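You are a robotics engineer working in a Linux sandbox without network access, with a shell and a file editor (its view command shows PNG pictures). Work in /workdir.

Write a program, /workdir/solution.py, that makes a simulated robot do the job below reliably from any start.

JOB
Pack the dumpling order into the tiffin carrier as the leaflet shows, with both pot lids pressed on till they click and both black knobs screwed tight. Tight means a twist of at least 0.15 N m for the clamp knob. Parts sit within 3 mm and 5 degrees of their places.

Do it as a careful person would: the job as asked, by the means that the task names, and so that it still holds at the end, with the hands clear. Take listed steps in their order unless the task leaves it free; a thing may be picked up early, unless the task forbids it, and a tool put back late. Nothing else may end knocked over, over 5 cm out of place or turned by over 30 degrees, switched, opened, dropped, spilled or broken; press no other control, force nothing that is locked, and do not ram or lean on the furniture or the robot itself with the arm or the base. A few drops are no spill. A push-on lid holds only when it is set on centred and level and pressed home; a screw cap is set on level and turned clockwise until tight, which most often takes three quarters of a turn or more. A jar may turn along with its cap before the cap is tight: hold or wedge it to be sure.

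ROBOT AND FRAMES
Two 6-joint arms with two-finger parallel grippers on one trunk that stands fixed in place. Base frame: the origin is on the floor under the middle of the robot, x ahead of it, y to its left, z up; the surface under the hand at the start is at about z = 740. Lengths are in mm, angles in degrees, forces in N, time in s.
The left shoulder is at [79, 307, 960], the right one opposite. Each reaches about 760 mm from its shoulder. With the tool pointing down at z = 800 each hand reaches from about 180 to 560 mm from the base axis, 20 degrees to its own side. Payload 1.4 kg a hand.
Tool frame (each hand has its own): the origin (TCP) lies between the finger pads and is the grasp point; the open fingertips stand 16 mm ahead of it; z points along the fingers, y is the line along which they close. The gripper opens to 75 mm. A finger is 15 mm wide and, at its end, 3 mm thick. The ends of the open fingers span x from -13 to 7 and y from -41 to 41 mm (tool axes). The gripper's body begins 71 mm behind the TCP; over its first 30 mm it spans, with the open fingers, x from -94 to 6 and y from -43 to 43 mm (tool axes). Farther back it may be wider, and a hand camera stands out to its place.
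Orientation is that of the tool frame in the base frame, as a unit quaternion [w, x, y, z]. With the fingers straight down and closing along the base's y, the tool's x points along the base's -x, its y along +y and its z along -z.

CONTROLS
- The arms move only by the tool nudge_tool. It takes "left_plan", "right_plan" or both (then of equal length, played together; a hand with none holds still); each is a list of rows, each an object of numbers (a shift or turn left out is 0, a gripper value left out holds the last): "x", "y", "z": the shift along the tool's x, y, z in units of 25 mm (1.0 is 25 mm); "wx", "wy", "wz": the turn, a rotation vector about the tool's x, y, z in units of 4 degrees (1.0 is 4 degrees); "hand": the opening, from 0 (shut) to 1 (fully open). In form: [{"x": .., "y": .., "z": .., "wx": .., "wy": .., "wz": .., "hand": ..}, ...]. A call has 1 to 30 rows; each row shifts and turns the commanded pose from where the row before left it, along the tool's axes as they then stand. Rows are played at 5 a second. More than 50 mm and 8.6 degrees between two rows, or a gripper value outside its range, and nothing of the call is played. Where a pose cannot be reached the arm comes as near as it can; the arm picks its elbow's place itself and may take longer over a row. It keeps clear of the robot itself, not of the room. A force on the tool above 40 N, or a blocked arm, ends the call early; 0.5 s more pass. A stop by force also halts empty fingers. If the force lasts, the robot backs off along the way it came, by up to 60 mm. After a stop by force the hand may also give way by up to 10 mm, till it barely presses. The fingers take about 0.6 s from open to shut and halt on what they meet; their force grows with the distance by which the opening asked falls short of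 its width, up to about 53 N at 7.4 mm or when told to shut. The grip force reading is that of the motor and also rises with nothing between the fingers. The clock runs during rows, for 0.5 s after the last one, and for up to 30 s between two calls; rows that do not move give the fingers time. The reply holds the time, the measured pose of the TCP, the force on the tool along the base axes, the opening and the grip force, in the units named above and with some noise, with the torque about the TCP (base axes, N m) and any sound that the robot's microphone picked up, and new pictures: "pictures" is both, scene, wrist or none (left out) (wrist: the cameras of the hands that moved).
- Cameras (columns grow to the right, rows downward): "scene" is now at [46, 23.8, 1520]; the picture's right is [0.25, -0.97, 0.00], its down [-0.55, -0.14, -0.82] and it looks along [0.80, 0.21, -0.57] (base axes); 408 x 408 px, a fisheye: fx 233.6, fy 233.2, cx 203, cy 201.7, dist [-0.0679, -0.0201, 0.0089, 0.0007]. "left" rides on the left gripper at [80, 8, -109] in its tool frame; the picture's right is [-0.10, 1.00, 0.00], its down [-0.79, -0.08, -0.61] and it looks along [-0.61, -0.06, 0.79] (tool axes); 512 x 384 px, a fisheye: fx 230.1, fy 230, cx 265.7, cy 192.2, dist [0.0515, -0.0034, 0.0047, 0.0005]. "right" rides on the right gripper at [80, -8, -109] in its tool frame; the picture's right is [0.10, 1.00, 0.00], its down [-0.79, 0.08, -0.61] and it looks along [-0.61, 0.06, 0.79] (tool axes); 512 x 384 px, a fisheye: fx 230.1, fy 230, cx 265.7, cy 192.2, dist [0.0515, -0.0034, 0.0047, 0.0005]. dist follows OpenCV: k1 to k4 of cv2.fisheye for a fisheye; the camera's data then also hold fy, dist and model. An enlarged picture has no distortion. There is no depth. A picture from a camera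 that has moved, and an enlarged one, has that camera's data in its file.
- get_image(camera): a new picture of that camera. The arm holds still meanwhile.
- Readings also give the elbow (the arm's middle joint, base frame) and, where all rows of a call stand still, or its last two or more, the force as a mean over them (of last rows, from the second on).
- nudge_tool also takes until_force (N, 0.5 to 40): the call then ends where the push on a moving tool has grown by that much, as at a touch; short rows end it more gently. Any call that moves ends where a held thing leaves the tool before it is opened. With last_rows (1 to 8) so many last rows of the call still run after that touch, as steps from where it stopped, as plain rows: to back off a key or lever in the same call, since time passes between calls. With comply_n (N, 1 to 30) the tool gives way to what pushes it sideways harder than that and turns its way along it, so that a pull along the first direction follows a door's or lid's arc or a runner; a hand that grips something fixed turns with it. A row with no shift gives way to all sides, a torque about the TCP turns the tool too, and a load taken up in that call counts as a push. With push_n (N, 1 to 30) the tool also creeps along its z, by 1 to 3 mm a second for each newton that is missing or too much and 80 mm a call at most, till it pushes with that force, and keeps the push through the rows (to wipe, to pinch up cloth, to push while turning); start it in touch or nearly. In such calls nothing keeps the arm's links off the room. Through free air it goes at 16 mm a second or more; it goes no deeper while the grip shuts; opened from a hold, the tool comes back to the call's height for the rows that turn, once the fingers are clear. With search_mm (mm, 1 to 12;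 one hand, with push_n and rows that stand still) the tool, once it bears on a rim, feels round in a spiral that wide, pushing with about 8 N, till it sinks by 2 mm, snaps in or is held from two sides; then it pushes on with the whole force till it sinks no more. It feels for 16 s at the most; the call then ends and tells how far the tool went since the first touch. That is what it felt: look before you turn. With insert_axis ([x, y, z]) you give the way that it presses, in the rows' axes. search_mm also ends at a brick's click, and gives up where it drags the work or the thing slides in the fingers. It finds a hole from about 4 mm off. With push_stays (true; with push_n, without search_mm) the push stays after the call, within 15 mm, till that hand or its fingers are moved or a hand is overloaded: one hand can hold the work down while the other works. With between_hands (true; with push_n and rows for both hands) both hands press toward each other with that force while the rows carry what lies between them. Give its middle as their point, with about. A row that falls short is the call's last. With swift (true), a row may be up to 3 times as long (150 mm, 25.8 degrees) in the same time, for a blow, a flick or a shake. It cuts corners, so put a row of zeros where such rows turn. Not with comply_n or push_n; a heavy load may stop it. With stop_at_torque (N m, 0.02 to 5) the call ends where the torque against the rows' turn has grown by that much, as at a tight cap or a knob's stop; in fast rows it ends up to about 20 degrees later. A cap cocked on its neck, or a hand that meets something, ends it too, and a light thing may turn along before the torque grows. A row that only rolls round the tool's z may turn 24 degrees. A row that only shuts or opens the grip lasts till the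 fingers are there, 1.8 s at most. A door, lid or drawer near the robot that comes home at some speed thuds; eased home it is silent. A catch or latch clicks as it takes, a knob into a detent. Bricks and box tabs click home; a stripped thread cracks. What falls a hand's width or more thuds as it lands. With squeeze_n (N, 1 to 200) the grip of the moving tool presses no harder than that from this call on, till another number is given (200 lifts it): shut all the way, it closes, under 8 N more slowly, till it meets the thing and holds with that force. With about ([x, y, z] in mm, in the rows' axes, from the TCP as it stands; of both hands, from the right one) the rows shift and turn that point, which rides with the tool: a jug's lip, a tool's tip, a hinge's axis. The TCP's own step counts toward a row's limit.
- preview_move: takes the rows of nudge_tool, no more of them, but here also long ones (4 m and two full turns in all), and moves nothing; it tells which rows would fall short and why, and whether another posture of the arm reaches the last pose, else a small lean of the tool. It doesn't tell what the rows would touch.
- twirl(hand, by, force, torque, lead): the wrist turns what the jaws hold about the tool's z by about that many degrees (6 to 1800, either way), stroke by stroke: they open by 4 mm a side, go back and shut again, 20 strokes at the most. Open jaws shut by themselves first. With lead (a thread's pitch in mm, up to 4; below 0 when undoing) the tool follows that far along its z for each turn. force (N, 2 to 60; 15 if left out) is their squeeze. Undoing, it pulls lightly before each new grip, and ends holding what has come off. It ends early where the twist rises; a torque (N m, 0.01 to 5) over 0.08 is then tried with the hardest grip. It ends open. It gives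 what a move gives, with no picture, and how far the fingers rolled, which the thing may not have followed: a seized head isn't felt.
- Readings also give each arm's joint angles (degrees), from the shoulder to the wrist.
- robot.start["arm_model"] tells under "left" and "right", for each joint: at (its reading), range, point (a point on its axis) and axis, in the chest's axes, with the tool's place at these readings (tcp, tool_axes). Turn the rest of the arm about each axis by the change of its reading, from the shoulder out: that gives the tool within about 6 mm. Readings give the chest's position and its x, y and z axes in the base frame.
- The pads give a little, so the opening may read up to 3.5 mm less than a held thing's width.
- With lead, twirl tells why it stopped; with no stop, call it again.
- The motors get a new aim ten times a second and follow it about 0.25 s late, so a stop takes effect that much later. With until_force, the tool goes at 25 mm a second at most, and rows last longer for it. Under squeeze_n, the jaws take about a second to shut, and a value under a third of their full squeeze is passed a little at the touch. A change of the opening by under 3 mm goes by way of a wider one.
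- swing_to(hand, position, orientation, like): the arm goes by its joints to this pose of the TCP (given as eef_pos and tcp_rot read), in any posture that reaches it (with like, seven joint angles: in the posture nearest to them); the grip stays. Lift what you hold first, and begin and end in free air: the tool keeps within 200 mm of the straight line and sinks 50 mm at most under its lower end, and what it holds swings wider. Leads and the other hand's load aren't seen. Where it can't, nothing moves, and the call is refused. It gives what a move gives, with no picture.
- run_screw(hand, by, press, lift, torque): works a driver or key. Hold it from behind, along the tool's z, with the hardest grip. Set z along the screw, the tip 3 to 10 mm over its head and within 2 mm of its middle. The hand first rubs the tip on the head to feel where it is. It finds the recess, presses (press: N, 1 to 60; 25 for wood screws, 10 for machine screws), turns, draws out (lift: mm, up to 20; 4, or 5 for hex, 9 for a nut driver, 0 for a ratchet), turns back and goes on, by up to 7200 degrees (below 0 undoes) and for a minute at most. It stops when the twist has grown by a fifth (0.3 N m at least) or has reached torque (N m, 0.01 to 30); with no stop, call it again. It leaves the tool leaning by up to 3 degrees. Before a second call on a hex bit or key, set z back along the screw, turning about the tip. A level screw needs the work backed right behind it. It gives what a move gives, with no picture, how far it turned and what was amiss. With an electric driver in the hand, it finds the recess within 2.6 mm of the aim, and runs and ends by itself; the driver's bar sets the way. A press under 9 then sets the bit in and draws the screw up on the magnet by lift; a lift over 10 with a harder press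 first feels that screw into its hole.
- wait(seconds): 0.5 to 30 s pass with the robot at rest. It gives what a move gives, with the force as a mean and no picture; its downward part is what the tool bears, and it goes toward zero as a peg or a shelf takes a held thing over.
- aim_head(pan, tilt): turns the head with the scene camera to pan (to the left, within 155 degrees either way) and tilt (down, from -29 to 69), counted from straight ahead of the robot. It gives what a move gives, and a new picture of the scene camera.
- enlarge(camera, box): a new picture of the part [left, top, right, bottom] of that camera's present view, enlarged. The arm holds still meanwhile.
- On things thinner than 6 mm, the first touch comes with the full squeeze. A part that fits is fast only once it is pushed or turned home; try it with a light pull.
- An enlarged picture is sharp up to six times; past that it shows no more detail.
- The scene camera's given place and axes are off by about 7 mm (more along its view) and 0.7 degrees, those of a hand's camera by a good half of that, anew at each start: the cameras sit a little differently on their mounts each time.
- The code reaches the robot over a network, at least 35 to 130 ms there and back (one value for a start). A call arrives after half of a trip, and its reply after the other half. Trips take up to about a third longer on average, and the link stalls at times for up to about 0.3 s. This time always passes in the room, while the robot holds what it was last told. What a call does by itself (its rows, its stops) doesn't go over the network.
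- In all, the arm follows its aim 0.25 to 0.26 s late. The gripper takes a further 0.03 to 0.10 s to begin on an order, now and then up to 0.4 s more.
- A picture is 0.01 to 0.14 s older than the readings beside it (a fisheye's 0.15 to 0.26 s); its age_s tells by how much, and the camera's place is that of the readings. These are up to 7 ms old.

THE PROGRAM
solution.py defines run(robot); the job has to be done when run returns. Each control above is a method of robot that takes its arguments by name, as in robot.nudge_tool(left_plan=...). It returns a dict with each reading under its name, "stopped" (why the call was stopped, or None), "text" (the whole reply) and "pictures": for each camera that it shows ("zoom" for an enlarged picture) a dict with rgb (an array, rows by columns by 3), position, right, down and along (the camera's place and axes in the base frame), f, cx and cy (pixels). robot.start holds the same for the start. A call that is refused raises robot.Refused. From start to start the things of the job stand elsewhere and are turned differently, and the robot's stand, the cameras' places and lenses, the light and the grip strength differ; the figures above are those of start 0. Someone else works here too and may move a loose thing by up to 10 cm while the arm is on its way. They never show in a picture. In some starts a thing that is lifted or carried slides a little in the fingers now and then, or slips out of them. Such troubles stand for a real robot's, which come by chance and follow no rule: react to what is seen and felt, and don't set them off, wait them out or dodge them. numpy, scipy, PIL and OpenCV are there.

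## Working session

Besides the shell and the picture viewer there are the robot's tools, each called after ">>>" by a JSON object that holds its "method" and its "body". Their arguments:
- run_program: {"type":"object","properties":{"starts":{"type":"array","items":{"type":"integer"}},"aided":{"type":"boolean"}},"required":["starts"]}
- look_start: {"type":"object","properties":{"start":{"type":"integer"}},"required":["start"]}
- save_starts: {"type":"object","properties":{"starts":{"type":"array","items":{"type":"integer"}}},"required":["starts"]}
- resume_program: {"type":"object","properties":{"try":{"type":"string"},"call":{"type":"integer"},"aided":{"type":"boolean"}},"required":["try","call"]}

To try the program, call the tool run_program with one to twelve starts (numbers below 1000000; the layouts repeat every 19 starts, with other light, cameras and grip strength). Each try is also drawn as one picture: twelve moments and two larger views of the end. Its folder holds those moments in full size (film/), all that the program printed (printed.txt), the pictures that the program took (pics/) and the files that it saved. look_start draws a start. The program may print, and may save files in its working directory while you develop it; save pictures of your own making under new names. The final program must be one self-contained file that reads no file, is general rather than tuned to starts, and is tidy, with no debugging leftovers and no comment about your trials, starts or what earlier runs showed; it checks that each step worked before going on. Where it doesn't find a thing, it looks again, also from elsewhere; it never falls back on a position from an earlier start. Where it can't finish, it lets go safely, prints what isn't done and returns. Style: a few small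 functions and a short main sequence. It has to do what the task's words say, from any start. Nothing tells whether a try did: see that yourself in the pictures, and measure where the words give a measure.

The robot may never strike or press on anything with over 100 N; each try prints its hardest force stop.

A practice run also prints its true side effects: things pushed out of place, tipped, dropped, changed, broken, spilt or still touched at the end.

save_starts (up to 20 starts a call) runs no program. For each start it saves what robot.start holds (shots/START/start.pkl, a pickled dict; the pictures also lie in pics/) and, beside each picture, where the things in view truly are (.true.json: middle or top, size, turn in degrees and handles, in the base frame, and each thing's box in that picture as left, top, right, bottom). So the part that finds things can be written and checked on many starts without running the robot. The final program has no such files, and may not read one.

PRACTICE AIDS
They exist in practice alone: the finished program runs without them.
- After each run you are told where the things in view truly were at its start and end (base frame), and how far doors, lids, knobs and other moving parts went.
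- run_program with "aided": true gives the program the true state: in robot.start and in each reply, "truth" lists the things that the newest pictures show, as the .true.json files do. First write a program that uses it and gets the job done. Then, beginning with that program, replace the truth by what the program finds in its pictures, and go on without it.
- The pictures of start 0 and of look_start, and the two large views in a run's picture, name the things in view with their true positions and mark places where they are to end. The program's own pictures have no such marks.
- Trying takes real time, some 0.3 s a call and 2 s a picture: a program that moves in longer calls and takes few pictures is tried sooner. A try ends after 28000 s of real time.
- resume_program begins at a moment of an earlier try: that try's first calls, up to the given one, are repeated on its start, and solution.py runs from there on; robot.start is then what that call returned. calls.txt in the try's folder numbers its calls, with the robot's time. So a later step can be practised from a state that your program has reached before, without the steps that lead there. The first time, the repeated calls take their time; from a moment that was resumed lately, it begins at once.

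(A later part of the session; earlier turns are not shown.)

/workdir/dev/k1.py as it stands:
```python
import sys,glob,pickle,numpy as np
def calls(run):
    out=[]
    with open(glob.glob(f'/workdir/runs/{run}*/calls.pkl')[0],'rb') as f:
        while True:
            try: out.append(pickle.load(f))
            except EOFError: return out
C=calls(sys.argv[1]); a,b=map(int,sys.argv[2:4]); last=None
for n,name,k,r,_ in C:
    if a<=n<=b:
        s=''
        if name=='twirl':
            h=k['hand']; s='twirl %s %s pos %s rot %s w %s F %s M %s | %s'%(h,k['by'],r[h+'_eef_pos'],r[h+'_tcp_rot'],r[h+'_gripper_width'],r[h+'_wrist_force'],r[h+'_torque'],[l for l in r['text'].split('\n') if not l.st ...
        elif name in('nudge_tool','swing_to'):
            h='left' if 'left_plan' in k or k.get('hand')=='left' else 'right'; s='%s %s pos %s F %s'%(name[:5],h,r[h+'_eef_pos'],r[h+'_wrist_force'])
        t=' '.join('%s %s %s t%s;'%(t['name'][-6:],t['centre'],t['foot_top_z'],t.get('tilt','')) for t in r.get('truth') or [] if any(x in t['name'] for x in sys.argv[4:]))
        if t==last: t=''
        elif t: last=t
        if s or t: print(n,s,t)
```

```bash
cd /workdir; cat src/h_moves.py
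```

```text
# ---------------------------------------------------------------- picking up and setting down

# For each kind: the squeeze, and the width of what lies between the fingers.
GRIPS = {"parcel": (3, 23.5), "pot": (25, 38), "dish": (25, 35), "lid": (30, 45), "knob": (40, 25.7),
         "cover": (50, 23), "handle": (50, 14.4)}
TIN_GRIP = (200, 2.8)
ROOM = Thing("room", np.eye(4))


def expect(condition, trouble):
    if not condition:
        raise Setback(trouble)


def go(arm, goal, step=20.0, **options):
    stopped = arm.move(goal, step, **options)
    expect(not stopped and arm.miss(goal) < 35, stopped or "the %s hand is blocked" % arm.side)


def park(world, arm):
    if abs(arm.target - PARKED).max() > 5:
        stopped = arm.follow(route(world, arm, PARKED, arm.width))
        expect(not stopped, stopped)


def travel(world, arm, goal, opening=None):
    stopped = arm.follow(route(world, arm, arm.aim(goal), opening or arm.width), opening=opening)
    expect(not stopped, stopped)


def use(world, arm):
    """Gets the other arm out of this one's way."""
    for other in world.arms:
        if other is not arm:
            park(world, other)
    if world.busy is not arm:
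        arm.reset()
    world.busy = arm


def back_off(world, arm, thing):
    go(arm, backed(arm.hand.T, way_out(world, arm, arm.hand.T, arm.width, thing) or 56), 9)


def see(world, arm, thing, shift):
    """Looks at a thing that may be off by about shift: along the rod that it is on, or else lying flat."""
    freedom = level(shift, shift * 30 / thing.shape.size * bool(thing.shape.period))
    if thing.parent and thing.parent.kind == "frame":
        freedom = np.array([0, 0, shift, 0, 0, 0])
    share, seen = world.look(arm, {thing: freedom}, reach=max(6, 1.6 * shift))[thing]
    expect(share > (.25 if thing.parent else .4) and seen > 8, "the %s is not where it was" % thing.kind)


def reach_for(world, arm, thing, tool, opening, doubt=4.0):
    """Brings the open fingers round the thing, to the pose tool in its frame; the thing may be off by doubt."""
    back = way_out(world, arm, thing.T @ tool, opening, thing)
    expect(back, "no room for the hand at the %s" % thing.kind)
    travel(world, arm, backed(thing.T @ tool, back), opening)
    see(world, arm, thing, doubt)
    arm.arrive(backed(thing.T @ tool, 26), 1.5)
    see(world, arm, thing, .4 * doubt)
    go(arm, thing.T @ tool, 7)
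    if 1.4 < arm.miss(thing.T @ tool) < 7:
        arm.trim(.6)
        arm.arrive(thing.T @ tool, 1.4, tries=2)
    expect(arm.miss(thing.T @ tool) < 4, "the hand can't get to the %s" % thing.kind)


def is_gripped(arm, thing):
    return arm.width > max(GRIPS.get(thing.kind, TIN_GRIP)[1] - 5, 1.2)


def take_hold(arm, thing, pick, hold):
    """Shuts the fingers on the thing, which from then on rides with them (see Grasp)."""
    tool, (force, width) = thing.T @ pick, GRIPS.get(thing.kind, TIN_GRIP)
    arm.grip(0, force)
    expect(is_gripped(arm, thing) and arm.width < width + 4, "the fingers missed the %s" % thing.kind)
    plumb = pose(R=rot(0, np.degrees(np.arctan2(-hold[2, 0], -hold[2, 2])), 0))
    arm.pads.local = pose(apply(inv(arm.hand.T), tool[:3, 3]) * (1, 0, 1)) @ plumb
    arm.held, arm.origin = thing, (tool, thing.at[2])
    thing.parent, thing.local = arm.pads, inv(hold @ plumb)
    if thing.kind == "parcel":
        thing.shape = parcel_shape(arm.width + .5)


def pick_up(world, arm, thing, grasp):
    use(world, arm)
    reach_for(world, arm, thing, grasp.pick, grasp.opening)
    tool = thing.T @ grasp.pick
    up = way_out(world, arm, tool, grasp.opening, thing, load_of(thing, grasp.hold)) or 40
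    take_hold(arm, thing, grasp.pick, grasp.hold)
    go(arm, shifted(tool, up * UP), 10)
    arm.trim()
    check_held(world, arm, 3, .8)


def check_held(world, arm, across=.25, down=1.5, close=()):
    """Measures how the thing lies in the fingers; it may have moved so far across and down."""
    thing = arm.held
    expect(is_gripped(arm, thing), "the %s has slipped out" % thing.kind)
    shares = world.look(arm, {arm.pads: slide(thing, across, down)}, close, 3 + 1.7 * max(across, down))
    share, seen = shares[thing]
    expect(share > .35 or seen < 8, "the %s has shifted in the fingers" % thing.kind)
    return shares


def holding_at(arm, T):
    """The tool's pose at which what it holds is at T."""
    return T @ inv(arm.held.T) @ arm.hand.T


def clearance_over(world, arm, T, least=-2.0):
    """How far above T the held thing is in the open; None if the hand can't lift it there."""
    tool = holding_at(arm, T)
    return way_out(world, arm, tool, release_width(arm.held), arm.held, load_of(arm.held, inv(T) @ tool), least)


def easiest_seat(world, arm, holder, options):
    """Of poses in the holder's frame, each with a cost, the easiest for the thing as it lies in the hand."""
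    poses, costs = map(np.array, zip(*options))
    costs = costs + strain(arm, holding_at(arm, holder.T @ poses))
    for least, k in itertools.product((NEAR, 0, -2), costs.argsort()[:min(80, np.isfinite(costs).sum())]):
        if clearance_over(world, arm, holder.T @ poses[k], least):
            return poses[k]
    raise Setback("no room to set the %s down" % arm.held.kind)


def bring(world, arm, goal):
    """Carries the held thing to the open air over its goal."""
    travel(world, arm, holding_at(arm, shifted(goal, (clearance_over(world, arm, goal) or 60) * UP)))


def align(world, arm, holder, seat, height, tolerance, close=False):
    """Holds the thing over its seat (a pose in the holder's frame), by eye."""
    thing = arm.held
    ends = [(x, 0, 0) for x in (-1, 1)] * np.array(thing.shape.corners[:, 0].max() * .9 * bool(thing.shape.period))
    for k in range(5):
        spots = [(apply(thing.T, end + (0, 0, 12)), 70) for end in np.unique(ends, axis=0)] if close and k else ()
        shares = check_held(world, arm, close=spots)
        carrier = {part: shares[part] for part in world.stack()}
        expect(agreement(carrier) > .25 or not k and sum(seen for _, seen in carrier.values()) < 60,
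               "the carrier is not where it was")
        tool, spots = holding_at(arm, shifted(holder.T @ seat, height * UP)), apply(inv(arm.hand.T) @ thing.T, ends)
        if k and arm.miss(tool, spots) < tolerance + .1 * (k - 1):
            return
        arm.arrive(tool, .9 * tolerance, spots)


def let_go(world, arm, holder, seat):
    """Opens the fingers and draws them back; should they meet something as they open, it tries a little higher."""
    thing = arm.held
    for _ in range(3):
        if arm.grip(release_width(thing)) > release_width(thing) - 2:
            break
        arm.grip(0, GRIPS.get(thing.kind, TIN_GRIP)[0])
        go(arm, shifted(arm.true(arm.target), 2.5 * UP))
    arm.held, arm.bias, thing.shape = None, arm.bias * .3, SHAPES[thing.kind]
    thing.parent, thing.local = None if holder is ROOM else holder, flat(*seat[:3, 3], yaw_of(seat))
    back_off(world, arm, thing)


def set_down(world, arm, spot):
    """Sets the held thing on the table."""
    thing = arm.held
    bring(world, arm, spot)
    check_held(world, arm)
    arm.arrive(holding_at(arm, shifted(spot, 10 * UP)), 2)
    go(arm, holding_at(arm, spot), 4)
    let_go(world, arm, ROOM, spot)
    thing.local[2, 3] = TABLE
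    see(world, arm, thing, 2.5)


def look_down(world, arm, thing):
    """Measures from straight above where a thing lies in its tin."""
    poses = np.array([pose(thing.at, attitude(yaw, pitch)) @ pose((-55, 0, -back))
                      for yaw in range(0, 360, 15) for pitch in (0, -10, -20) for back in (70, 90)])
    q = arm.joints(poses)
    costs = np.maximum(10 - arm.room(poses), 0) + norm(q - arm.q, axis=1) / 20
    clear = (k for k in costs.argsort() if arm.room(poses[k]) > 0 and clearance(world, arm, q[[k]], arm.width, None) > WIDE)
    travel(world, arm, next((poses[k] for k in clear), arm.hand.T))
    freedom = level(2.5, 3 * bool(thing.shape.period))
    share, seen = world.look(arm, {thing: freedom}, [(thing.at + 15 * UP, 120)])[thing]
    expect(share > .25 and seen > 8, "the %s is not in its place" % thing.kind)


def set_in(world, arm, tin, seat):
    """Sets the held thing into its bay or ring. While it is seen off its place, it is gripped again and moved over."""
    thing, place = arm.held, flat(*seat[:3, 3], yaw_of(seat))
    bring(world, arm, tin.T @ seat)
    align(world, arm, tin, seat, 10, 1.1)
    for tries_left in (3, 2, 1, 0):
        go(arm, holding_at(arm, shifted(tin.T @ seat, -UP)), 4)
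        tool, seat = inv(tin.T) @ arm.hand.T, place
        let_go(world, arm, tin, place)
        look_down(world, arm, thing)
        error = gap(place, thing.local)
        off = max(norm(error[:2]), .6 * abs(error[5]))
        if off < 1.7 or off > 6 or not tries_left:
            return expect(off < 4, "the %s is off its place" % thing.kind)
        hold = inv(thing.local) @ tool
        reach_for(world, arm, thing, hold, release_width(thing) + 3, doubt=0)
        take_hold(arm, thing, hold, hold)
        arm.arrive(holding_at(arm, shifted(tin.T @ place, 3 * UP)), .7)


def cap(world, arm, tin, seat):
    """Sets the held lid on its pot; unless it clicks at once, the shut fingers press it home."""
    lid, arm.clicked = arm.held, False
    pot = min(world.of_kind("pot"), key=lambda pot: norm(pot.at - apply(tin.T, seat[:3, 3])))
    bring(world, arm, tin.T @ seat)
    world.look(arm, {pot: level(.4, 0)})
    seat = flat(*pot.local[:2, 3], seat[2, 3], yaw_of(seat))
    align(world, arm, tin, seat, 12, .9, close=True)
    go(arm, holding_at(arm, shifted(tin.T @ seat, -3 * UP)), 3)
    let_go(world, arm, tin, seat)
    if not arm.clicked:
        arm, grasp = stand_over(world, lid)
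        arm.clicked, top = False, backed(pose((0, 0, 10), grasp.hold[:3, :3]), 16)
        reach_for(world, arm, lid, backed(top, 5), 0)
        for depth in (9, 16, 24):
            if not arm.clicked:
                go(arm, backed(lid.T @ top, -depth), 4)
        go(arm, backed(lid.T @ top, 60), 9)
    expect(arm.clicked, "the lid doesn't click")


def stand_over(world, thing):
    """The arm and the upright grasp with which to work on a thing where it is."""
    way = find_way(world, thing, [(thing.T, 0)], upright=True)
    expect(way, "no hand gets at the %s" % thing.kind)
    use(world, way.arm)
    return way.arm, way.grasp


def is_home(world, arm, thing):
    """Whether a thing on the rods has gone all the way down."""
    seat, spots = thing.local, thing.shape.corners * (1, 1, 0)
    close = [(apply(thing.T, (0, 0, 10)), max(2.4 * thing.shape.size, 80))]
    freedom = np.array([.7, .7, 3, 2, 2, .5] if thing.shape.big else [.3, .3, 3, 0, 0, 0])
    share, _ = world.look(arm, {thing: freedom}, close)[thing]
    proud, thing.local = (apply(thing.local, spots)[:, 2] - seat[2, 3]).max(), seat
    return share > .4 and proud < 3.5


def feel_down(arm, tool):
    """Goes down to the pose; where something holds the hand up, it feels round in a small circle."""
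    go(arm, tool, 2.5)
    high = arm.hand.at[2] - tool[2, 3]
    if high > 5:
        arm.follow([arm.aim(shifted(tool, rot(0, 0, angle) @ (3, 0, high - 4))) for angle in range(0, 391, 30)])
        go(arm, tool, 2.5)


def thread(world, arm, frame, seat):
    """Lowers the held thing's eyes over the rods, down to its seat. After a miss it aims a little nearer or farther."""
    thing = arm.held
    eyes = np.array([(x, 0, EYE_TOP - 3 if "tin" in thing.kind else 0) for x in ((-ROD, ROD) if thing.shape.big else [0])])
    above, depth = ROD_TOP - eyes[0, 2] - seat[2, 3], 10 if thing.shape.big else 15
    bring(world, arm, frame.T @ seat)
    for shift in (0, 1.3, -2.6, 1.3, 2.6, -5.2, 2.6):
        arm.pads.local = arm.pads.local @ pose((shift, 0, 0))
        align(world, arm, frame, seat, above + 4.5, .9, close=True)
        feel_down(arm, holding_at(arm, shifted(frame.T @ seat, (above - depth) * UP)))
        check_held(world, arm, down=3, close=[(p, 70) for p in apply(thing.T, eyes)])
        at = apply(inv(frame.T) @ thing.T, eyes)
        if at[:, 2].max() < ROD_TOP - depth + 5.5 and norm(abs(at[:, :2]) - (ROD, 0), axis=1).max() < 4:
            break
        go(arm, shifted(arm.hand.T, 14 * UP), 5)
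    else:
        raise Setback("the %s won't go onto the rods" % thing.kind)
    for height in [*np.arange(above - 50, 10, -45), 6] if above > 25 else ():
        go(arm, holding_at(arm, shifted(frame.T @ seat, height * UP)), 5)
        check_held(world, arm)
    go(arm, holding_at(arm, shifted(frame.T @ seat, -2.5 * UP)), 4)
    let_go(world, arm, frame, seat)
    if not is_home(world, arm, thing):
        thing.attach(None)
        raise Setback("the %s hasn't gone down the rods" % thing.kind)


def turn_knob(world, knob):
    """Gives a knob on its rod a round of turns with a fresh grip. Returns whether it was tight from the first."""
    knob.local[2, 3] = max(THREAD_TOP - world.turns[knob] * LEAD, KNOB_SEAT)
    arm, grasp = stand_over(world, knob)
    reach_for(world, arm, knob, backed(grasp.pick, 2.5), grasp.opening, doubt=1.5)
    start = arm.hand.at[2]
    rolled, tight = arm.twirl(600)
    world.turns[knob] += rolled / 360
    strayed = abs(arm.hand.at[2] - start) > 4
    back_off(world, arm, knob)
    arm.reset()
    return tight and rolled < 45 and not strayed


def screw(world, knob, tight):
    """Turns a knob down its rod: most of the way, or till it is tight."""
    for _ in range(6):
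        if not tight and world.turns[knob] > 3 or turn_knob(world, knob):
            return expect(world.turns[knob] > 2.5, "the knob binds before it is down")
    raise Setback("the knob doesn't come tight")


# ---------------------------------------------------------------- making room, and bringing things within reach

def put_aside(world, thing, spots):
    """Carries the thing to one of the spots (the first ones rather), if a hand can."""
    goals = [(T, k / 4) for k, spot in enumerate(spots) for T in alike(thing, spot)]
    way = goals and find_way(world, thing, goals)
    if way:
        pick_up(world, way.arm, thing, way.grasp)
        set_down(world, way.arm, easiest_seat(world, way.arm, ROOM, goals))
    return bool(way)


def clear_away(world, thing, reserved):
    return put_aside(world, thing, itertools.islice(free_spots(world, thing, reserved), 16))


def rake(world, thing, arm, tool, stroke):
    """Draws the thing toward the robot with the shut fingers, and finds it anew."""
    use(world, arm)
    hook = inv(thing.T) @ tool
    travel(world, arm, shifted(tool, 32 * UP), 0)
    see(world, arm, thing, 4)
    arm.arrive(shifted(thing.T @ hook, 18 * UP), 1.5)
    see(world, arm, thing, 1.5)
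    go(arm, thing.T @ hook, 5)
    go(arm, shifted(thing.T @ hook, stroke), 7)
    thing.T = shifted(thing.T, stroke)
    go(arm, shifted(arm.hand.T, 40 * UP), 7)
    park(world, arm)
    world.forget(thing)
    world.survey()


def bring_near(world, thing, goals):
    """For a thing that no hand carries to a goal in one go: sets it down half way, rakes it, or clears its front."""
    def leads_on(spot):
        with thing.supposed(spot):
            way = find_way(world, thing, goals, tries=40)
        return way and way.cost < 5

    if put_aside(world, thing, filter(leads_on, itertools.islice(free_spots(world, thing), 30))):
        return
    if way := "tin" not in thing.kind and find_rake(world, thing):
        return rake(world, thing, *way)
    front = thing.at + np.outer(np.arange(0, 130, 20), (-1, 0, 0)) + 10 * UP
    others = sorted((other for other in world.things if not other.parent and other not in (thing, world.stack()[0])),
                    key=lambda other: other.distance(front).min())
    expect(any(clear_away(world, other, [Thing(other.kind, other.T)]) for other in others if other.distance(front).min() < 60),
           "the %s is out of reach" % thing.kind)


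def draw_frame(world, frame, path):
    """Draws the frame along the path with a hand on each rod."""
    holds = {arm: rod_grasp(world, arm, frame, path) for arm in world.arms}
    for arm, hold in holds.items():
        reach_for(world, arm, frame, hold, 30)
    for arm in holds:
        arm.grip(0)
        expect(3 < arm.width < 8, "the fingers missed a rod")
    play({arm: [arm.aim(shifted(T @ hold, 6 * UP)) for T in path[:1] + path] for arm, hold in holds.items()})
    for arm in holds:
        arm.trim()
    play({arm: [arm.aim(shifted(path[-1] @ hold, z * UP)) for z in (6, 6, 3, 0, -3)] for arm, hold in holds.items()})
    shift = np.mean([arm.hand.at - (path[-1] @ hold)[:3, 3] for arm, hold in holds.items()], 0)
    frame.T = shifted(path[-1], shift * (1, 1, 0))
    for arm in holds:
        arm.grip(30)
        arm.bias = arm.bias * 0
    for arm in holds:
        back_off(world, arm, frame)
        see(world, arm, frame, 6)


def fetch_frame(world):
    frame = world.of_kind("frame")[0]
    path, blockers = plan_station(world, frame)
    reserved = [Thing("frame", T) for T in [*path[::2], *shifted(path[-1], box((-20, 20), (-20, 20), [0]))]]
    while blockers:
        moved = next((thing for thing in blockers if clear_away(world, thing, reserved)), None)
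        expect(moved, "the frame's way can't be cleared")
        blockers.remove(moved)
    draw_frame(world, frame, path)
```

```bash
cd /workdir; cat src/i_main.py; cat dev/exp.py dev/xp.py dev/ed.py solution.py
```

```text
# ---------------------------------------------------------------- the job

# A step brings a thing of a kind to x and z in the frame of its holder; one with no way to place it screws a knob down.
Step = collections.namedtuple("Step", "place kind holder x z")
LEAFLET = [Step(thread, "blue tin", "frame", 0, PLATE),
           *(Step(set_in, "parcel", "blue tin", x, TIN_FLOOR) for x in BAYS),
           Step(thread, "yellow tin", "frame", 0, PLATE + TIN_HEIGHT),
           *(Step(set_in, "parcel", "yellow tin", x, TIN_FLOOR) for x in BAYS),
           Step(thread, "red tin", "frame", 0, PLATE + 2 * TIN_HEIGHT),
           Step(set_in, "dish", "red tin", 0, TIN_FLOOR),
           *(Step(set_in, "pot", "red tin", x, TIN_FLOOR) for x in RINGS),
           *(Step(cap, "lid", "red tin", x, LID_SEAT) for x in RINGS),
           Step(thread, "cover", "frame", 0, PLATE + 3 * TIN_HEIGHT),
           Step(thread, "handle", "frame", 0, KNOB_SEAT - STRAP),
           *(Step(thread, "knob", "frame", x, THREAD_TOP) for x in (-ROD, ROD)),
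           # One knob is run part way down first, or the other would lever the handle's far end up.
           Step(None, "knob", "frame", ROD, KNOB_SEAT + 1),
           *(Step(None, "knob", "frame", x, KNOB_SEAT) for x in (-ROD, ROD))]


def open_steps(world):
    return [step for step in LEAFLET if world.packed.get(step) not in world.things]


def pack(world, step):
    """Brings the easiest thing of the step's kind to its place; if none can be brought, one is got nearer."""
    holder, loose = world.of_kind(step.holder)[0], world.loose(step.kind)
    options = seats(loose[0], step.x, step.z)
    goals = [(holder.T @ T, cost) for T, cost in options]
    loose = [thing for thing in loose if thing.at[2] > TABLE + PLATE] or loose
    ways = {thing: way for thing in loose if (way := find_way(world, thing, goals))}
    if not ways:
        return bring_near(world, min(loose, key=lambda thing: thing.at[0]), goals)
    thing = min(ways, key=lambda thing: ways[thing].cost)
    arm = ways[thing].arm
    pick_up(world, arm, thing, ways[thing].grasp)
    step.place(world, arm, holder, easiest_seat(world, arm, holder, options))
    world.packed[step] = thing


def tighten(world, step):
    knob = min(world.of_kind("knob"), key=lambda knob: abs(knob.local[0, 3] - step.x))
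    screw(world, knob, step.z == KNOB_SEAT)
    world.packed[step] = knob


def outlook(arm, x, y, z, pitch=0, roll=0):
    """A pose from which the hand's camera overlooks the table; y and roll count toward the arm's own side."""
    side = SIDES[arm.side]
    return pose((x, y * side, z), attitude(-8 * side, pitch) @ rot(0, 0, roll * side))


def get_ready(world):
    """Finds the parts, and learns where the hands and their cameras truly are."""
    play({arm: sweep(arm.q, PARKED, 5) for arm in world.arms})
    world.survey()
    for arm in world.arms:
        world.find_fingertips(arm)
        arm.follow(sweep(arm.q, arm.aim(outlook(arm, 430, 220, 940)), 5))
        world.find_bearings(arm)
        for T in (outlook(arm, 560, 250, 920, pitch=30), outlook(arm, 480, 260, 900, roll=75)):
            travel(world, arm, T)
            world.look(arm, reach=10)
        park(world, arm)


def lay_down(world, arm):
    """Lifts the held thing clear and puts it on a free spot that the hand reaches, or back where it was taken."""
    thing, (tool, floor) = arm.held, arm.origin
    go(arm, shifted(arm.hand.T, (clearance_over(world, arm, thing.T) or 20) * UP), 6)
    world.look(arm, {arm.pads: slide(thing, 6, 6)}, reach=14)
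    back = tool @ inv(arm.hand.T) @ thing.T
    goals = [(shifted(back, (floor - apply(back, thing.shape.corners)[:, 2].min()) * UP), 2 + tilt_of(back) + floor - TABLE)]
    for k, spot in enumerate(itertools.islice(free_spots(world, thing), 200)):
        goals += [(T, k / 20) for T in alike(thing, spot)[::1 if thing.shape.period else 3]]
    set_down(world, arm, easiest_seat(world, arm, ROOM, goals))


def withdraw(world, arm):
    """Ends whatever the hand was doing: it lays down what it still holds, opens and parks."""
    if thing := arm.held:
        arm.grip(0, GRIPS.get(thing.kind, TIN_GRIP)[0])
        if is_gripped(arm, thing):
            lay_down(world, arm)
        else:
            arm.held = None
            world.forget(thing)
    if abs(arm.target - PARKED).max() > 5:
        arm.grip(min(arm.width + 8, 75))
        if clearance(world, arm, arm.q[None], arm.width, None)[0] < WIDE:
            go(arm, backed(arm.hand.T, 40), 8)
        park(world, arm)
    arm.reset()


def find_missing(world):
    """Looks for what the scene camera didn't find with the hands' cameras."""
    for arm, (x, y) in itertools.product(world.arms, ((480, 120), (480, 380), (380, 200))):
        if world.missing():
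            use(world, arm)
            travel(world, arm, outlook(arm, x, y, 960, pitch=15), 75)
            world.look(arm)
            world.seek(TopView([arm.snap()], world.bounds))
    expect(not world.missing(), "not found: %s" % ", ".join(world.missing()))


def clear_hands(world):
    for arm in world.arms:
        withdraw(world, arm)


def take_stock(world):
    clear_hands(world)
    world.survey()
    find_missing(world)


def frame_is_near(world):
    frame = world.of_kind("frame")[0]
    return (frame.at[0] < max(world.bounds[0] + 42, 430) + 20 and abs(frame.at[1]) < 50
            and abs(wrap(yaw_of(frame.T) - 90, 180)) < 15)


def advance(world, step):
    if not world.packed and not frame_is_near(world):
        fetch_frame(world)
    else:
        (pack if step.place else tighten)(world, step)


def attempt(action, world, *details):
    """Whether the action went through without a setback."""
    try:
        action(world, *details)
        return True
    except (Setback, world.robot.Refused) as trouble:
        print("Setback:", trouble)
        return False


def work(world):
    """Does the open steps in order, and takes stock after each setback. Returns when done or getting nowhere."""
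    tries, sure = collections.Counter(), True
    while (steps := open_steps(world)) and tries[steps[0]] < 8:
        tries[steps[0]] += 1
        sure = (sure and not world.missing() or attempt(take_stock, world)) and attempt(advance, world, steps[0])


def run(robot):
    world = World(robot)
    attempt(get_ready, world)
    work(world)
    if not any(attempt(clear_hands, world) for _ in range(3)):
        print("Not done: clearing the hands")
    for step in open_steps(world):
        print("Not done: %s the %s (%s)" % ("placing" if step.place else "screwing down", step.kind, step.holder))
hook()
import traceback
def attempt(action,w,*a):
    try: action(w,*a); return True
    except (Setback,w.robot.Refused) as e:
        print('Setback [%d]'%w.robot.n,str(e)[:90],[f.name for f in traceback.extract_tb(e.__traceback__) if f.name not in('h','expect','attempt','advance')][-3:])
        w.setbacks=getattr(w,'setbacks',0)+1
        if w.setbacks>12: raise RuntimeError('too many setbacks')
        return False
def finish(w):
    try: work(w)
    except Exception: print('!',traceback.format_exc()[-500:])
    w.setbacks=0; attempt(clear_hands,w); print('! open',[LEAFLET.index(s) for s in open_steps(w)]); final(w)
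def experiment(robot):
    w=World(Recorder(robot)); attempt(get_ready,w); checkpoint(w,'ready'); finish(w)
def tool(x,y,z,heading=0,tilt=0,roll=0):
    return pose((x,y,z),rot(0,0,heading)@rot(0,-tilt,0)@rot(0,0,roll)@DOWN)
fmt=lambda v:'['+' '.join('%.1f'%x for x in v)+']'
def dump(w,a,name):
    vs=[({**{k:x for k,x in v.picture.items() if k!='rgb'},'png':cv2.imencode('.png',v.picture['rgb'])[1]},v.camera.T,v.camera is w.head) for v in w.views if hasattr(v,'picture')]
    pickle.dump(dict(views=vs,things=[(t.kind,t.T,t is a.held,t.parent.kind if t.parent else None) for t in w.things],arms=[([p.T for p in b.parts],b.width,b is a) for b in w.arms]),open('%04d_%s.look'%(w.robot.n,name),'wb'))
def undump(f):
    d=pickle.load(open(f,'rb')); parts=[]; things=[]
    for Ts,width,me in d['arms']:
        ps=[Thing('part',T) for T in Ts]
        for p,sh in zip(ps,(FOREARM_SHAPE,WRIST_SHAPE,hand_shape(round(width)))): p.shape,p.margin=sh,1.5
        parts+=ps
        if me: hand,wd=ps[2],width
    for k,T,held,par in d['things']:
        t=Thing(k,T,hand if held else None); t.held,t.par=held,par; things.append(t)
        if held and k=='parcel': t.shape=parcel_shape(wd+.5)
    views=[View({**p,'rgb':cv2.imdecode(p['png'],1)},Thing('camera',T,None if sc else hand)) for p,T,sc in d['views']]
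    return views,things,things+parts,hand
def hook():
    v0=View.__init__
    def vi(s,p,c): v0(s,p,c); s.picture=p
    View.__init__=vi
    import inspect,traceback
    g=globals(); look0,arrive0,survey0=World.look,Arm.arrive,World.survey
    def look(w,a,free={},close=(),reach=6.):
        h=a.hand.T; old={t:t.local for t in list(free)+([a.pads] if a.held else [])}; sh=look0(w,a,free,close,reach)
        name='_'.join(f.function for f in inspect.stack(0)[2:0:-1])
        print('[%d] %s %.2f'%(w.robot.n,name,agreement(sh)),a.side[0],fmt(gap(h,a.hand.T)),*[f'| {t.kind} {sh[a.held if t is a.pads else t][0]:.2f} {fmt(gap(np.eye(4) if t is a.pads else T,t.local))}' for t,T in old.items()],
              *['LOW %s %.2f/%d'%(t.kind,*v) for t,v in sh.items() if v[0]<.25 and v[1]>25],flush=True); shot(w,name); dump(w,a,name); return sh
    def arrive(a,G,tol,spots=((0,0,0),),tries=4):
        n=a.robot.n; arrive0(a,G,tol,spots,tries); print('    arrive %d miss %.1f'%(a.robot.n-n,a.miss(G,spots)),fmt(gap(G,a.hand.T)) if a.miss(G,spots)>tol else '')
    def survey(w):
        old={t:t.at for t in w.things}; survey0(w)
        print('[%d] survey'%w.robot.n,len(w.things),w.missing(),*(['new %s %s'%(t.kind,fmt([*t.at,yaw_of(t.T)])) for t in w.things if t not in old] if old else []),*['gone %s %s'%(t.kind,fmt(p)) for t,p in old.items() if t not in w.things],flush=True)
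    fu0=World.follow_up
    def fu(w,t,v): p=t.at; fu0(w,t,v); print('   follow_up',t.kind,fmt(p),'->',fmt(t.at))
    World.look,Arm.arrive,World.survey,World.follow_up=look,arrive,survey,fu
    log=open('log.txt','w'); import builtins
    def pr(*a,**k):
        builtins.print(*a,file=log,flush=True)
        if str(a[0]).startswith(('Setback','Not done','t=','!')): builtins.print(*a)
    g['print']=pr
    def wrapf(name,before=None,after=None):
        f=g[name]
        @functools.wraps(f)
        def h(*a,**k):
            if before: before(*a,**k)
            r=f(*a,**k)
            if after: after(*a,**k)
            return r
        g[name]=h
    def bp(w,step): print('== step',LEAFLET.index(step),step.kind,step.x,'[%d] t=%.0f'%(w.robot.n,w.robot.t),flush=True); checkpoint(w,'s%d_%d'%(LEAFLET.index(step),w.robot.n))
    wrapf('pack',bp); wrapf('tighten',bp)
    wrapf('fetch_frame',lambda w:checkpoint(w,'fetch_%d'%w.robot.n))
    wrapf('draw_frame',lambda w,f,p:(print('== draw',fmt([*f.at,yaw_of(f.T)]),'->',fmt(p[-1][:2,3])),checkpoint(w,'draw_%d'%w.robot.n)),lambda w,f,p:print('   frame',fmt([*f.at,yaw_of(f.T)])))
    ih=g['is_home']
    def ih2(w,a,t): r=ih(w,a,t); print('-- home',t.kind,r); return r
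    g['is_home']=ih2
    wrapf('take_stock',lambda w:checkpoint(w,'stock_%d'%w.robot.n))
    wrapf('pick_up',lambda w,a,t,gr:print('-- pick',t.kind,fmt([*t.at,yaw_of(t.T)]),a.side,'cost %.1f tilt %.0f'%(gr.cost,180-tilt_of(t.T@gr.pick)),fmt(gr.hold[:3,3]),flush=True),lambda w,a,t,gr:print('   width',a.width))
    def al(w,a,*_): g['_last']=a.held
    def lies(w,a,*_):
        t=_last; print('-- lies',t.kind,fmt([*t.local[:3,3],yaw_of(t.local)]),'world',fmt([*t.at,yaw_of(t.T)]),flush=True)
    for n in ('set_down','set_in','cap','thread'): wrapf(n,al,lies)
    def lg(w,a,holder,seat): state(a,'let go',holder)
    wrapf('let_go',lg)
    wrapf('rake',lambda w,t,a,tool,s:(print('-- rake',t.kind,fmt([*t.at,yaw_of(t.T)]),a.side,'tilt %.0f'%(180-tilt_of(tool)),fmt(s)),checkpoint(w,'rake_%d'%w.robot.n)))
    wrapf('bring_near',lambda w,t,go:print('-- near',t.kind))
    tw0=Arm.twirl
    def tw(a,angle): r=tw0(a,angle); print('   twirl',r,a.width,fmt(a.hand.at),[l for l in a.reply['text'].split('\n') if not l.startswith(('left_','right_','chest','head ','time'))]); return r
    Arm.twirl=tw
    LEAFLET[:]=[s._replace(place=g[s.place.__name__]) if s.place else s for s in LEAFLET]
def final(w):
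    print('t=%.0f calls %d'%(w.robot.t,w.robot.n)); checkpoint(w,'end')
    for t in w.things:
        if t.parent or t.kind=='frame': print('  ',t.kind,fmt([*t.at,yaw_of(t.T)]),fmt([*t.local[:3,3],yaw_of(t.local)]))
ALL=np.array([5,5,5,5,5,5.])
def truth(r,*names):
    for t in r.get('truth') or []:
        if any(n in t['name'] for n in names): print('      T',t['name'],t['centre'],'size',t['size'],'yaw',t['yaw'],'tilt',t.get('tilt'),t.get('foot_top_z'))
def tsnap(w,a,*names): truth(w.robot.get_image(camera=a.side),*names)
def state(a,tag,holder=None):
    r=a.reply; t=a.held
    print('   ',tag,'[%d]'%a.robot.n,'hand',fmt(a.hand.at),'F',r[a.side+'_wrist_force'],'M',r[a.side+'_torque'],'w',a.width,*([fmt((inv(holder.T)@t.T)[:3,3]),'tilt %.1f'%tilt_of(t.T)] if t and holder else []))
def sub(name,*pairs):
    import glob
    p=glob.glob('/workdir/src/%s*'%name)[0] if len(name)<3 else '/workdir/dev/'+name
    s=open(p).read()
    for a,b in zip(pairs[::2],pairs[1::2]):
        assert s.count(a)==1,(name,s.count(a),a[:80])
        s=s.replace(a,b)
    open(p,'w').write(s)
def fn(name,start,new,end=None):
    """replaces the def that begins with start (up to the next def/class/constant at the same indent)"""
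    import glob,re
    p=glob.glob('/workdir/src/%s*'%name)[0]; s=open(p).read()
    assert s.count(start)==1,(name,s.count(start),start)
    a=s.index(start); ind=len(start)-len(start.lstrip())
    m=re.compile(r'\n\n+ {0,%d}\S'%ind).search(s,a); b=m.start() if m else len(s.rstrip())
    s=s[:a]+new.strip('\n')+s[b:] if new.strip() else s[:a].rstrip('\n')+s[b:]
    open(p,'w').write(s)
import os; os.environ['OMP_NUM_THREADS']='1'; os.environ['OPENBLAS_NUM_THREADS']='1'
import sys; sys.path.insert(0,'/workdir/dev')
import load,traceback
exec(compile(open('/workdir/dev/exp.py').read(),'/workdir/dev/exp.py','exec'),load.__dict__)
def run(robot):
    try: load.experiment(robot)
    except Exception:
        t=traceback.format_exc(); load.print(t) if hasattr(load,'print') else 0; print('CRASH',t[-300:])
```

```bash
cd /workdir; cat dev/load.py dev/rec.py dev/u1.py dev/u7.py dev/d1.py; ls runs | tail -30
```

```text
import glob,sys,pickle,time,json
sys.path.insert(0,'/workdir/dev')
for f in sorted(glob.glob('/workdir/src/*.py')): exec(compile(open(f).read(),f,'exec'))
from view import *
np.set_printoptions(precision=2,suppress=True,linewidth=170)
def overlay(view,things,others,scale=2,gain=130):
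    im=cv2.resize(np.clip(view.rgb*gain,0,255).astype(np.uint8),None,fx=scale,fy=scale,interpolation=cv2.INTER_CUBIC)
    for t in things:
        p,n,l=view.edges(t,others)
        if len(p)==0: continue
        W=apply(t.T,p); off,cl,sc=view.match(W,n@t.T[:3,:3].T,l,1.5)
        for uv,o,c,s in zip(view.pixels(W),off,cl,sc):
            ok=c>.5 and abs(o)<2*np.hypot(.35/s,.2)+.2
            cv2.circle(im,tuple((((uv+.5)*scale-.5)*16).astype(int)),14,(0,255,255) if ok else (255,0,255),-1,cv2.LINE_AA,4)
    return im
def from_truth(truth):
    out=[]
    for t in truth:
        n=t['name']; c=t['centre']
        k={'carrier frame':'frame','steamed leaf parcel':'parcel','sauce tin':'red tin','sauce pot':'pot','chilli dish':'dish','tin cover':'cover','carrying handle':'handle','sauce pot lid':'lid','parcel tin':'blue tin' if c[1]>100 else 'yellow tin'}.get(n,n)
        out.append(Thing(k,flat(c[0],c[1],t['foot_top_z'][0],t['yaw'])))
    return out
exec(compile(open('/workdir/dev/rec.py').read(),'rec.py','exec'))
exec(compile(open('/workdir/dev/xp.py').read(),'xp.py','exec'))
"""development only: records calls, saves overlays and checkpoints"""
import os,pickle,time,copy
class Recorder:
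    def __init__(s,robot,n=0): s._r=robot; s.start=robot.start; s.Refused=robot.Refused; s.n=n; s.f=open('calls.pkl','wb'); s.t=robot.start.get('time',0)
    def __getattr__(s,name):
        if name.startswith('__'): raise AttributeError(name)
        def f(**k):
            t0=time.time(); r=getattr(s._r,name)(**k); s.n+=1; s.t=r.get('time',s.t)
            pickle.dump((s.n,name,k,{a:b for a,b in r.items() if a!='pictures'},time.time()-t0),s.f); s.f.flush()
            if r.get('stopped'): print('   [%d] stopped:'%s.n,r['stopped'][:110])
            if 'sound' in r['text'].lower() or 'heard' in r['text'].lower(): print('   [%d]'%s.n,[l for l in r['text'].split('\n') if 'sound' in l.lower() or 'heard' in l.lower()])
            return r
        return f
    def __getstate__(s): return {'n':s.n}
    def __setstate__(s,d): s.__dict__.update(d)
def calls(run):
    out=[]
    with open(glob.glob(f'/workdir/runs/{run}*/calls.pkl')[0],'rb') as f:
        while True:
            try: out.append(pickle.load(f))
            except EOFError: return out
def checkpoint(world,name):
    v=world.__dict__.pop('views',None)
    pickle.dump(world,open(name+".pkl","wb")); world.views=v; pass
def restore(robot,run,name):
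    w=pickle.load(open(glob.glob(f'/workdir/runs/{run}*/{name}.pkl')[0],'rb')); R=Recorder(robot,w.robot.n); w.robot=R
    for t in w.things: t.shape=SHAPES[t.kind]
    for a in w.arms: a.robot=R; a.parts[0].shape,a.parts[1].shape=FOREARM_SHAPE,WRIST_SHAPE
    return w
def shot(world,name,views=None,things=None):
    ims=[overlay(v,things or world.things,world.hiders(),1) for v in (views or world.views)]
    H=max(i.shape[0] for i in ims); ims=[np.pad(i,((0,H-i.shape[0]),(0,0),(0,0))) for i in ims]
    cv2.imwrite('%04d_%s.jpg'%(world.robot.n,name),np.hstack(ims)[...,::-1],[1,90])
"""first survey again, from the pictures of earlier runs"""
from load import *
def pic(f): d=json.load(open(f)); return {**{k:np.array(v) if isinstance(v,list) else v for k,v in d.items()},'rgb':cv2.imread(f[:-4]+'png')[...,::-1].copy()}
class Fake:
    def __init__(s,run):
        z=sorted(glob.glob(run+'/pics/*_zoom.json')); s.q=[pic(f) for f in z[:10]]; s.sc=pic(sorted(glob.glob(run+'/pics/*_scene.json'))[1]); s.start=pickle.load(open('/workdir/shots/0/start.pkl','rb'))
    def aim_head(s,**k): return {'pictures':{'scene':s.sc}}
    def enlarge(s,**k): return {'pictures':{'zoom':s.q.pop(0)}}
def world(run):
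    w=World(Fake(run))
    for a in w.arms:
        for p,T in zip(a.parts,a.model(PARKED)): p.T=T
    return w
RUNS=[r for r in sorted(glob.glob('/workdir/runs/0[12]*')) if os.path.exists(r+'/pics/012_zoom.json') and (os.path.exists(r+'/pics/003_zoom.json') or '/01' in r)]
if __name__=='__main__':
    w=world('/workdir/runs/027_start24'); f0=fit
    import load
    def f(views,things,others,free,reach=6.):
        T=things[0].T if things else None; r=f0(views,things,others,free,reach)
        if len(things)==1 and things[0].kind=='blue tin': print(fmt([*T[:2,3],yaw_of(T)]),'->',fmt([*things[0].at[:2],yaw_of(things[0].T)]),r[things[0]]); w.v=views; w.t=things[0]
        return r
    load.fit=f; w.survey(); print(w.missing(),len(RUNS))
    from v1 import crop,sheet as sh
    sh([crop(v,w.t.at,300,500,[w.t],[w.t]) for v in w.v if v.shows(w.t.at[None],-50)[0]],4)
from u5 import *
def mk(look='any',half=8.75,eye=21.1,hole=9,bar=36,dia=14.4,ln=34,post=True):
    s=Shape().block(box((-88,88),(-half,half),(0,STRAP))).block(box((-51,51),(-2.5,2.5),(STRAP,38.3)))
    s.contour(box((-86,86),(-half,half),(STRAP-.3,STRAP)),look,where=lambda p:abs(p[0])<85)
    s.body(turned((dia,-ln),(dia,ln))[:,::-1]+(0,0,bar),'wood')
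    for x in (-1,1):
        s.block(turned((eye,0),(eye,STRAP),x=x*ROD)[::3]).ring(circle(hole,STRAP,x*ROD),'any')
        s.contour(turned((eye,STRAP-.3),(eye,STRAP),x=x*ROD),look,where=lambda p:abs(p[0])>91)
        if post: s.contour(turned((5,6),(5,28),x=49*x),'any',where=lambda p:7<p[2]<27)
    return s
if __name__=='__main__':
    trial('any',np.array([1.5,.5,1.5,3,1,.5]),mk(),show=True)
    trial('light',np.array([1.5,.5,1.5,3,1,.5]),mk('light'))
from load import *
def ld(run,name):
    w=pickle.load(open(glob.glob(f'/workdir/runs/{run}*/{name}.pkl')[0],'rb')); return w
def why(w,arm,thing,T,tool,opening,hold):
    s=thing.T; thing.T=T; poses=backed(T@tool,np.arange(0,120,8.)); q=arm.joints(poses)
    r=(arm.room(poses).min(),clearance(w,arm,q,opening,thing).round(1)); thing.T=s; return r
if __name__=='__main__':
  for run in ('019_start10','019_start2'):
    w=ld(run,'end'); t=[t for t in w.of_kind('parcel') if t.parent][0]; print(run,fmt(t.local[:3,3]),yaw_of(t.local))
    G=grasps('parcel')
    for a in w.arms:
        c=G.cost+strain(a,t.T@G.pick)
        for g in np.argsort(c)[:4]:
            print(a.side,'%.1f'%c[g],fmt(G.hold[g][:3,3]),'%.0f'%(180-tilt_of(G.hold[g])),*why(w,a,t,t.T,G.pick[g],G.opening[g],G.hold[g]))
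018_start10
018_start13
018_start2
018_start7
019_start10
019_start13
019_start2
020_start13
021_start10
021_start13
021_start2
021_start7
022_start7
023_start7
024_start13
024_start16
024_start18
024_start6
025_start0
025_start13
025_start16
025_start6
026_start0
026_start13
026_start16
026_start6
027_start20
027_start21
027_start24
027_start30
```

```bash
cd /workdir; cat dev/mock.py dev/p1.py; cat dev/k2.py dev/s9.py
```

```text
"""whole sequence on an ideal robot, with the looks stubbed; random setbacks with a seed"""
from load import *
import load as L,random,traceback
W=pickle.load(open('/workdir/dev/worlds.pkl','rb'))
SLACK*=0
class Mock:
    class Refused(Exception): pass
    def __init__(s,k):
        s.start=pickle.load(open(f'/workdir/shots/{k}/start.pkl','rb')); s.n=0; s.rows=0; s.width={a:75 for a in SIDES}; s.tw=0
        def rd(a): w,x,y,z=s.start[a+'_tcp_rot']; return pose(s.start[a+'_eef_pos'],Rotation.from_quat([x,y,z,w]).as_matrix())
        s.T={a:rd(a) for a in SIDES}
    def aim_head(s,**k): return s.start
    def reply(s,**k):
        s.n+=1; r=dict(stopped=None,heard=random.choice(['snap',None]),**k)
        for a in SIDES:
            x,y,z,w=Rotation.from_matrix(s.T[a][:3,:3]).as_quat(); r.update({a+'_tcp_rot':[w,x,y,z],a+'_eef_pos':s.T[a][:3,3],a+'_gripper_width':s.width[a]})
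        return r
    def nudge_tool(s,**k):
        json.dumps(k)
        for a in SIDES:
            for ro in k.get(a+'_plan',[]):
                d=np.array([25*ro.get(c,0) for c in 'xyz']); t=np.array([4.*ro.get('w'+c,0) for c in 'xyz']); s.rows+=1
                assert norm(d)<=50 and norm(t)<=8.6 and 0<=ro.get('hand',0)<=1 and len(k[a+'_plan'])<=30
                s.T[a]=s.T[a]@pose(d,rot(t))
                if 'hand' in ro:
                    s.width[a]=ro['hand']*75
                    if ro['hand']==0 and 'squeeze_n' in k:
                        p=s.w.arms[a=='right'].hand.at[None]; t=min(s.w.things,key=lambda t:t.distance(p)[0])
                        s.width[a]=5.8 if t.kind=='frame' else GRIPS.get(t.kind,TIN_GRIP)[1]
        return s.reply()
    def swing_to(s,**k): json.dumps(k); return s.reply()
    def twirl(s,**k):
        json.dumps(k); key=s.T[k['hand']][1,3]>0; s.kn=getattr(s,'kn',{}); left=s.kn.get(key,1620); d=min(left,k['by']); s.kn[key]=left-d
        r=s.reply(**{'fingers rolled':d}); r['stopped']=None if d==k['by'] else 'torque'
        return r
def sim(arg):
    k,p=arg; random.seed(k); R=Mock(k); w=R.w=World(R); w.things=[Thing(kd,T) for kd,T in W[k][0]]; w.bounds=tuple(W[k][1:3]); w.ground=ndimage.maximum_filter(W[k][3],25); w.leeway=CELL*ndimage.distance_transform_edt(W[k][3]==TABLE)-6
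    out=[]; L.print=lambda *a:out.append(' '.join(map(str,a))[9:]); gone=[]
    def look(w,a,free={},close=(),reach=6.):
        R.n+=1+len(close)+bool(close); v=(.1,100) if random.random()<p else (.8,100); return collections.defaultdict(lambda:v)
    f0=World.__dict__.get('f0',World.forget); World.f0=f0
    def forget(w,t): gone.append(t); f0(w,t)
    def survey(w): R.n+=10; w.things+=[Thing(t.kind,flat(*t.at[:2],TABLE,yaw_of(t.T))) for t in gone]; gone[:]=[]
    World.look,World.survey,World.forget=look,survey,forget; t0=time.time()
    try:
        play({arm: sweep(arm.q, PARKED, 5) for arm in w.arms}); work(w); clear_hands(w)
    except Exception: out.append(traceback.format_exc()[-700:])
    print('s%d'%k,'calls',R.n,'rows',R.rows,'open',len(open_steps(w)),'%.0fs'%(time.time()-t0),out,flush=True)
if __name__=='__main__':
    multiprocessing.Pool(2).map(sim,[(int(s),float(sys.argv[1])) for s in sys.argv[2:] or range(19)],1)
from load import *
import maps
W=pickle.load(open('/workdir/dev/worlds.pkl','rb'))
class Fake:
    class Refused(Exception): pass
    def __init__(s,k): s.start=pickle.load(open(f'/workdir/shots/{k}/start.pkl','rb'))
    def aim_head(s,**k): return s.start
def world(s):
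    w=World(Fake(s)); w.things=[Thing(k,T) for k,T in W[s][0]]; w.bounds=tuple(W[s][1:3]); w.ground=ndimage.maximum_filter(W[s][3],25); w.busy=None; w.leeway=CELL*ndimage.distance_transform_edt(W[s][3]==TABLE)-6
    for a in w.arms: a.target=PARKED
    return w
import load as L
out=[]
def pick_up(w,a,t,g):
    out.append('%s:%s%.1f(t%.0f)'%(t.kind[:3],a.side[0],g.cost+strain(a,t.T@g.pick),180-tilt_of(t.T@g.pick))); a.hand.T=t.T@g.pick; a.pads.local=np.eye(4); a.held=t; t.parent,t.local=a.pads,inv(g.hold); w.busy=a
def set_down(w,a,spot): t=a.held; t.parent,t.local,a.held=None,spot,None; out.append('->'+fmt([*t.at[:2],yaw_of(t.T)]).replace('.0',''))
def place(w,a,h,seat): t=a.held; t.parent,t.local,a.held=h,flat(*seat[:3,3],yaw_of(seat)),None
def rake(w,t,a,tool,stroke): out.append('**rake %s %s %s t%.0f room %.0f off %s stroke %s'%(t.kind,fmt([*t.at[:2],yaw_of(t.T)]),a.side[0],180-tilt_of(tool),a.room(tool),fmt(apply(inv(t.T)@tool,(0,0,16))),fmt(stroke))); t.T=shifted(t.T,stroke)
def draw_frame(w,f,path):
    for a in w.arms: rod_grasp(w,a,f,path)
    f.T=path[-1]; out.append('\n   ')
bn=L.bring_near
def bring_near(w,t,g): out.append('**near'); bn(w,t,g)
L.pick_up,L.set_down,L.rake,L.draw_frame,L.bring_near=pick_up,set_down,rake,draw_frame,bring_near
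L.LEAFLET[:]=[s._replace(place=place) if s.place else s for s in LEAFLET]
L.screw=lambda w,k,t:out.append('screw '+stand_over(w,k)[0].side[0]); L.park=lambda w,a:0; Arm.reset=lambda a:0; L.take_stock=lambda w:0; L.print=lambda *a:out.append('!!'+' '.join(map(str,a)))
def sim(s):
    w=world(s); t0=time.time(); out[:]=[f's{s}']; work(w)
    print(*out,len(open_steps(w)),'%.0fs'%(time.time()-t0),flush=True)
if __name__=='__main__':
    multiprocessing.Pool(2).map(sim,[int(s) for s in sys.argv[1:]] or range(19),1)
import sys; run,a,b,side,*names=sys.argv[1:]; sys.argv=['',run,'0','0']
exec(open('/workdir/dev/k1.py').read().replace('a,b=map','_,_=map').split('for n,name,k,r,_ in C')[0])
last=None
for n,name,k,r,_ in C:
    if int(a)<=n<=int(b):
        if name in('nudge_tool','twirl','swing_to'):
            P=k.get(side+'_plan',[{}]); print(n,name[:2],len(P),P[0].get('hand') and round(P[0]['hand']*75),r[side+'_eef_pos'],'w',r[side+'_gripper_width'],r[side+'_gripper_force'],'F',r[side+'_wrist_force'],(r['stopped'] or '')[:60],r.get('heard') or '')
        t=[(t['name'][-6:],t['centre'],t['yaw'],t.get('tilt')) for t in r.get('truth') or [] if any(x in t['name'] for x in names) and t['centre'][2]>float(names[-1])]
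        if t and name=='get_image' and t!=last: print(n,t); last=t
from s7 import *
S=[s for s in samples() if s[6].kind=='parcel']
def trial(gate):
    HUES['leaf']=gate; E=[];SH=[]
    for run,n,views,things,hid,hand,p,tin,true,tp in S:
        T0=p.T; L=inv(tin.T)@T0; x=min(BAYS,key=lambda x:abs(x-L[0,3])); p.T=tin.T@flat(x,0,4,90)
        for reach in (6,2): sh=fit(views,[p],hid,{p:level(2.5,3)},reach)
        E.append([*(apply(inv(tin.T),p.at)[:2]-true),tin.kind=='blue tin']); SH.append(sh[p][0]); p.T=T0
    E=np.array(E); b=E[:,2]>0
    print(gate,'blue y',fmt(E[b,1]),'rms %.2f'%np.sqrt((E[b,1]**2).mean()),'| yellow',fmt(E[~b,1]),'rms %.2f'%np.sqrt((E[~b,1]**2).mean()),'x rms %.2f'%np.sqrt((E[:,0]**2).mean()),'share %.2f min %.2f'%(np.mean(SH),min(SH)))
for g in [(82,22,.3),(100,35,.15),(110,45,.15),(115,45,.1),(120,50,.1),(125,55,.1),(120,50,.05)]: trial(g)
```

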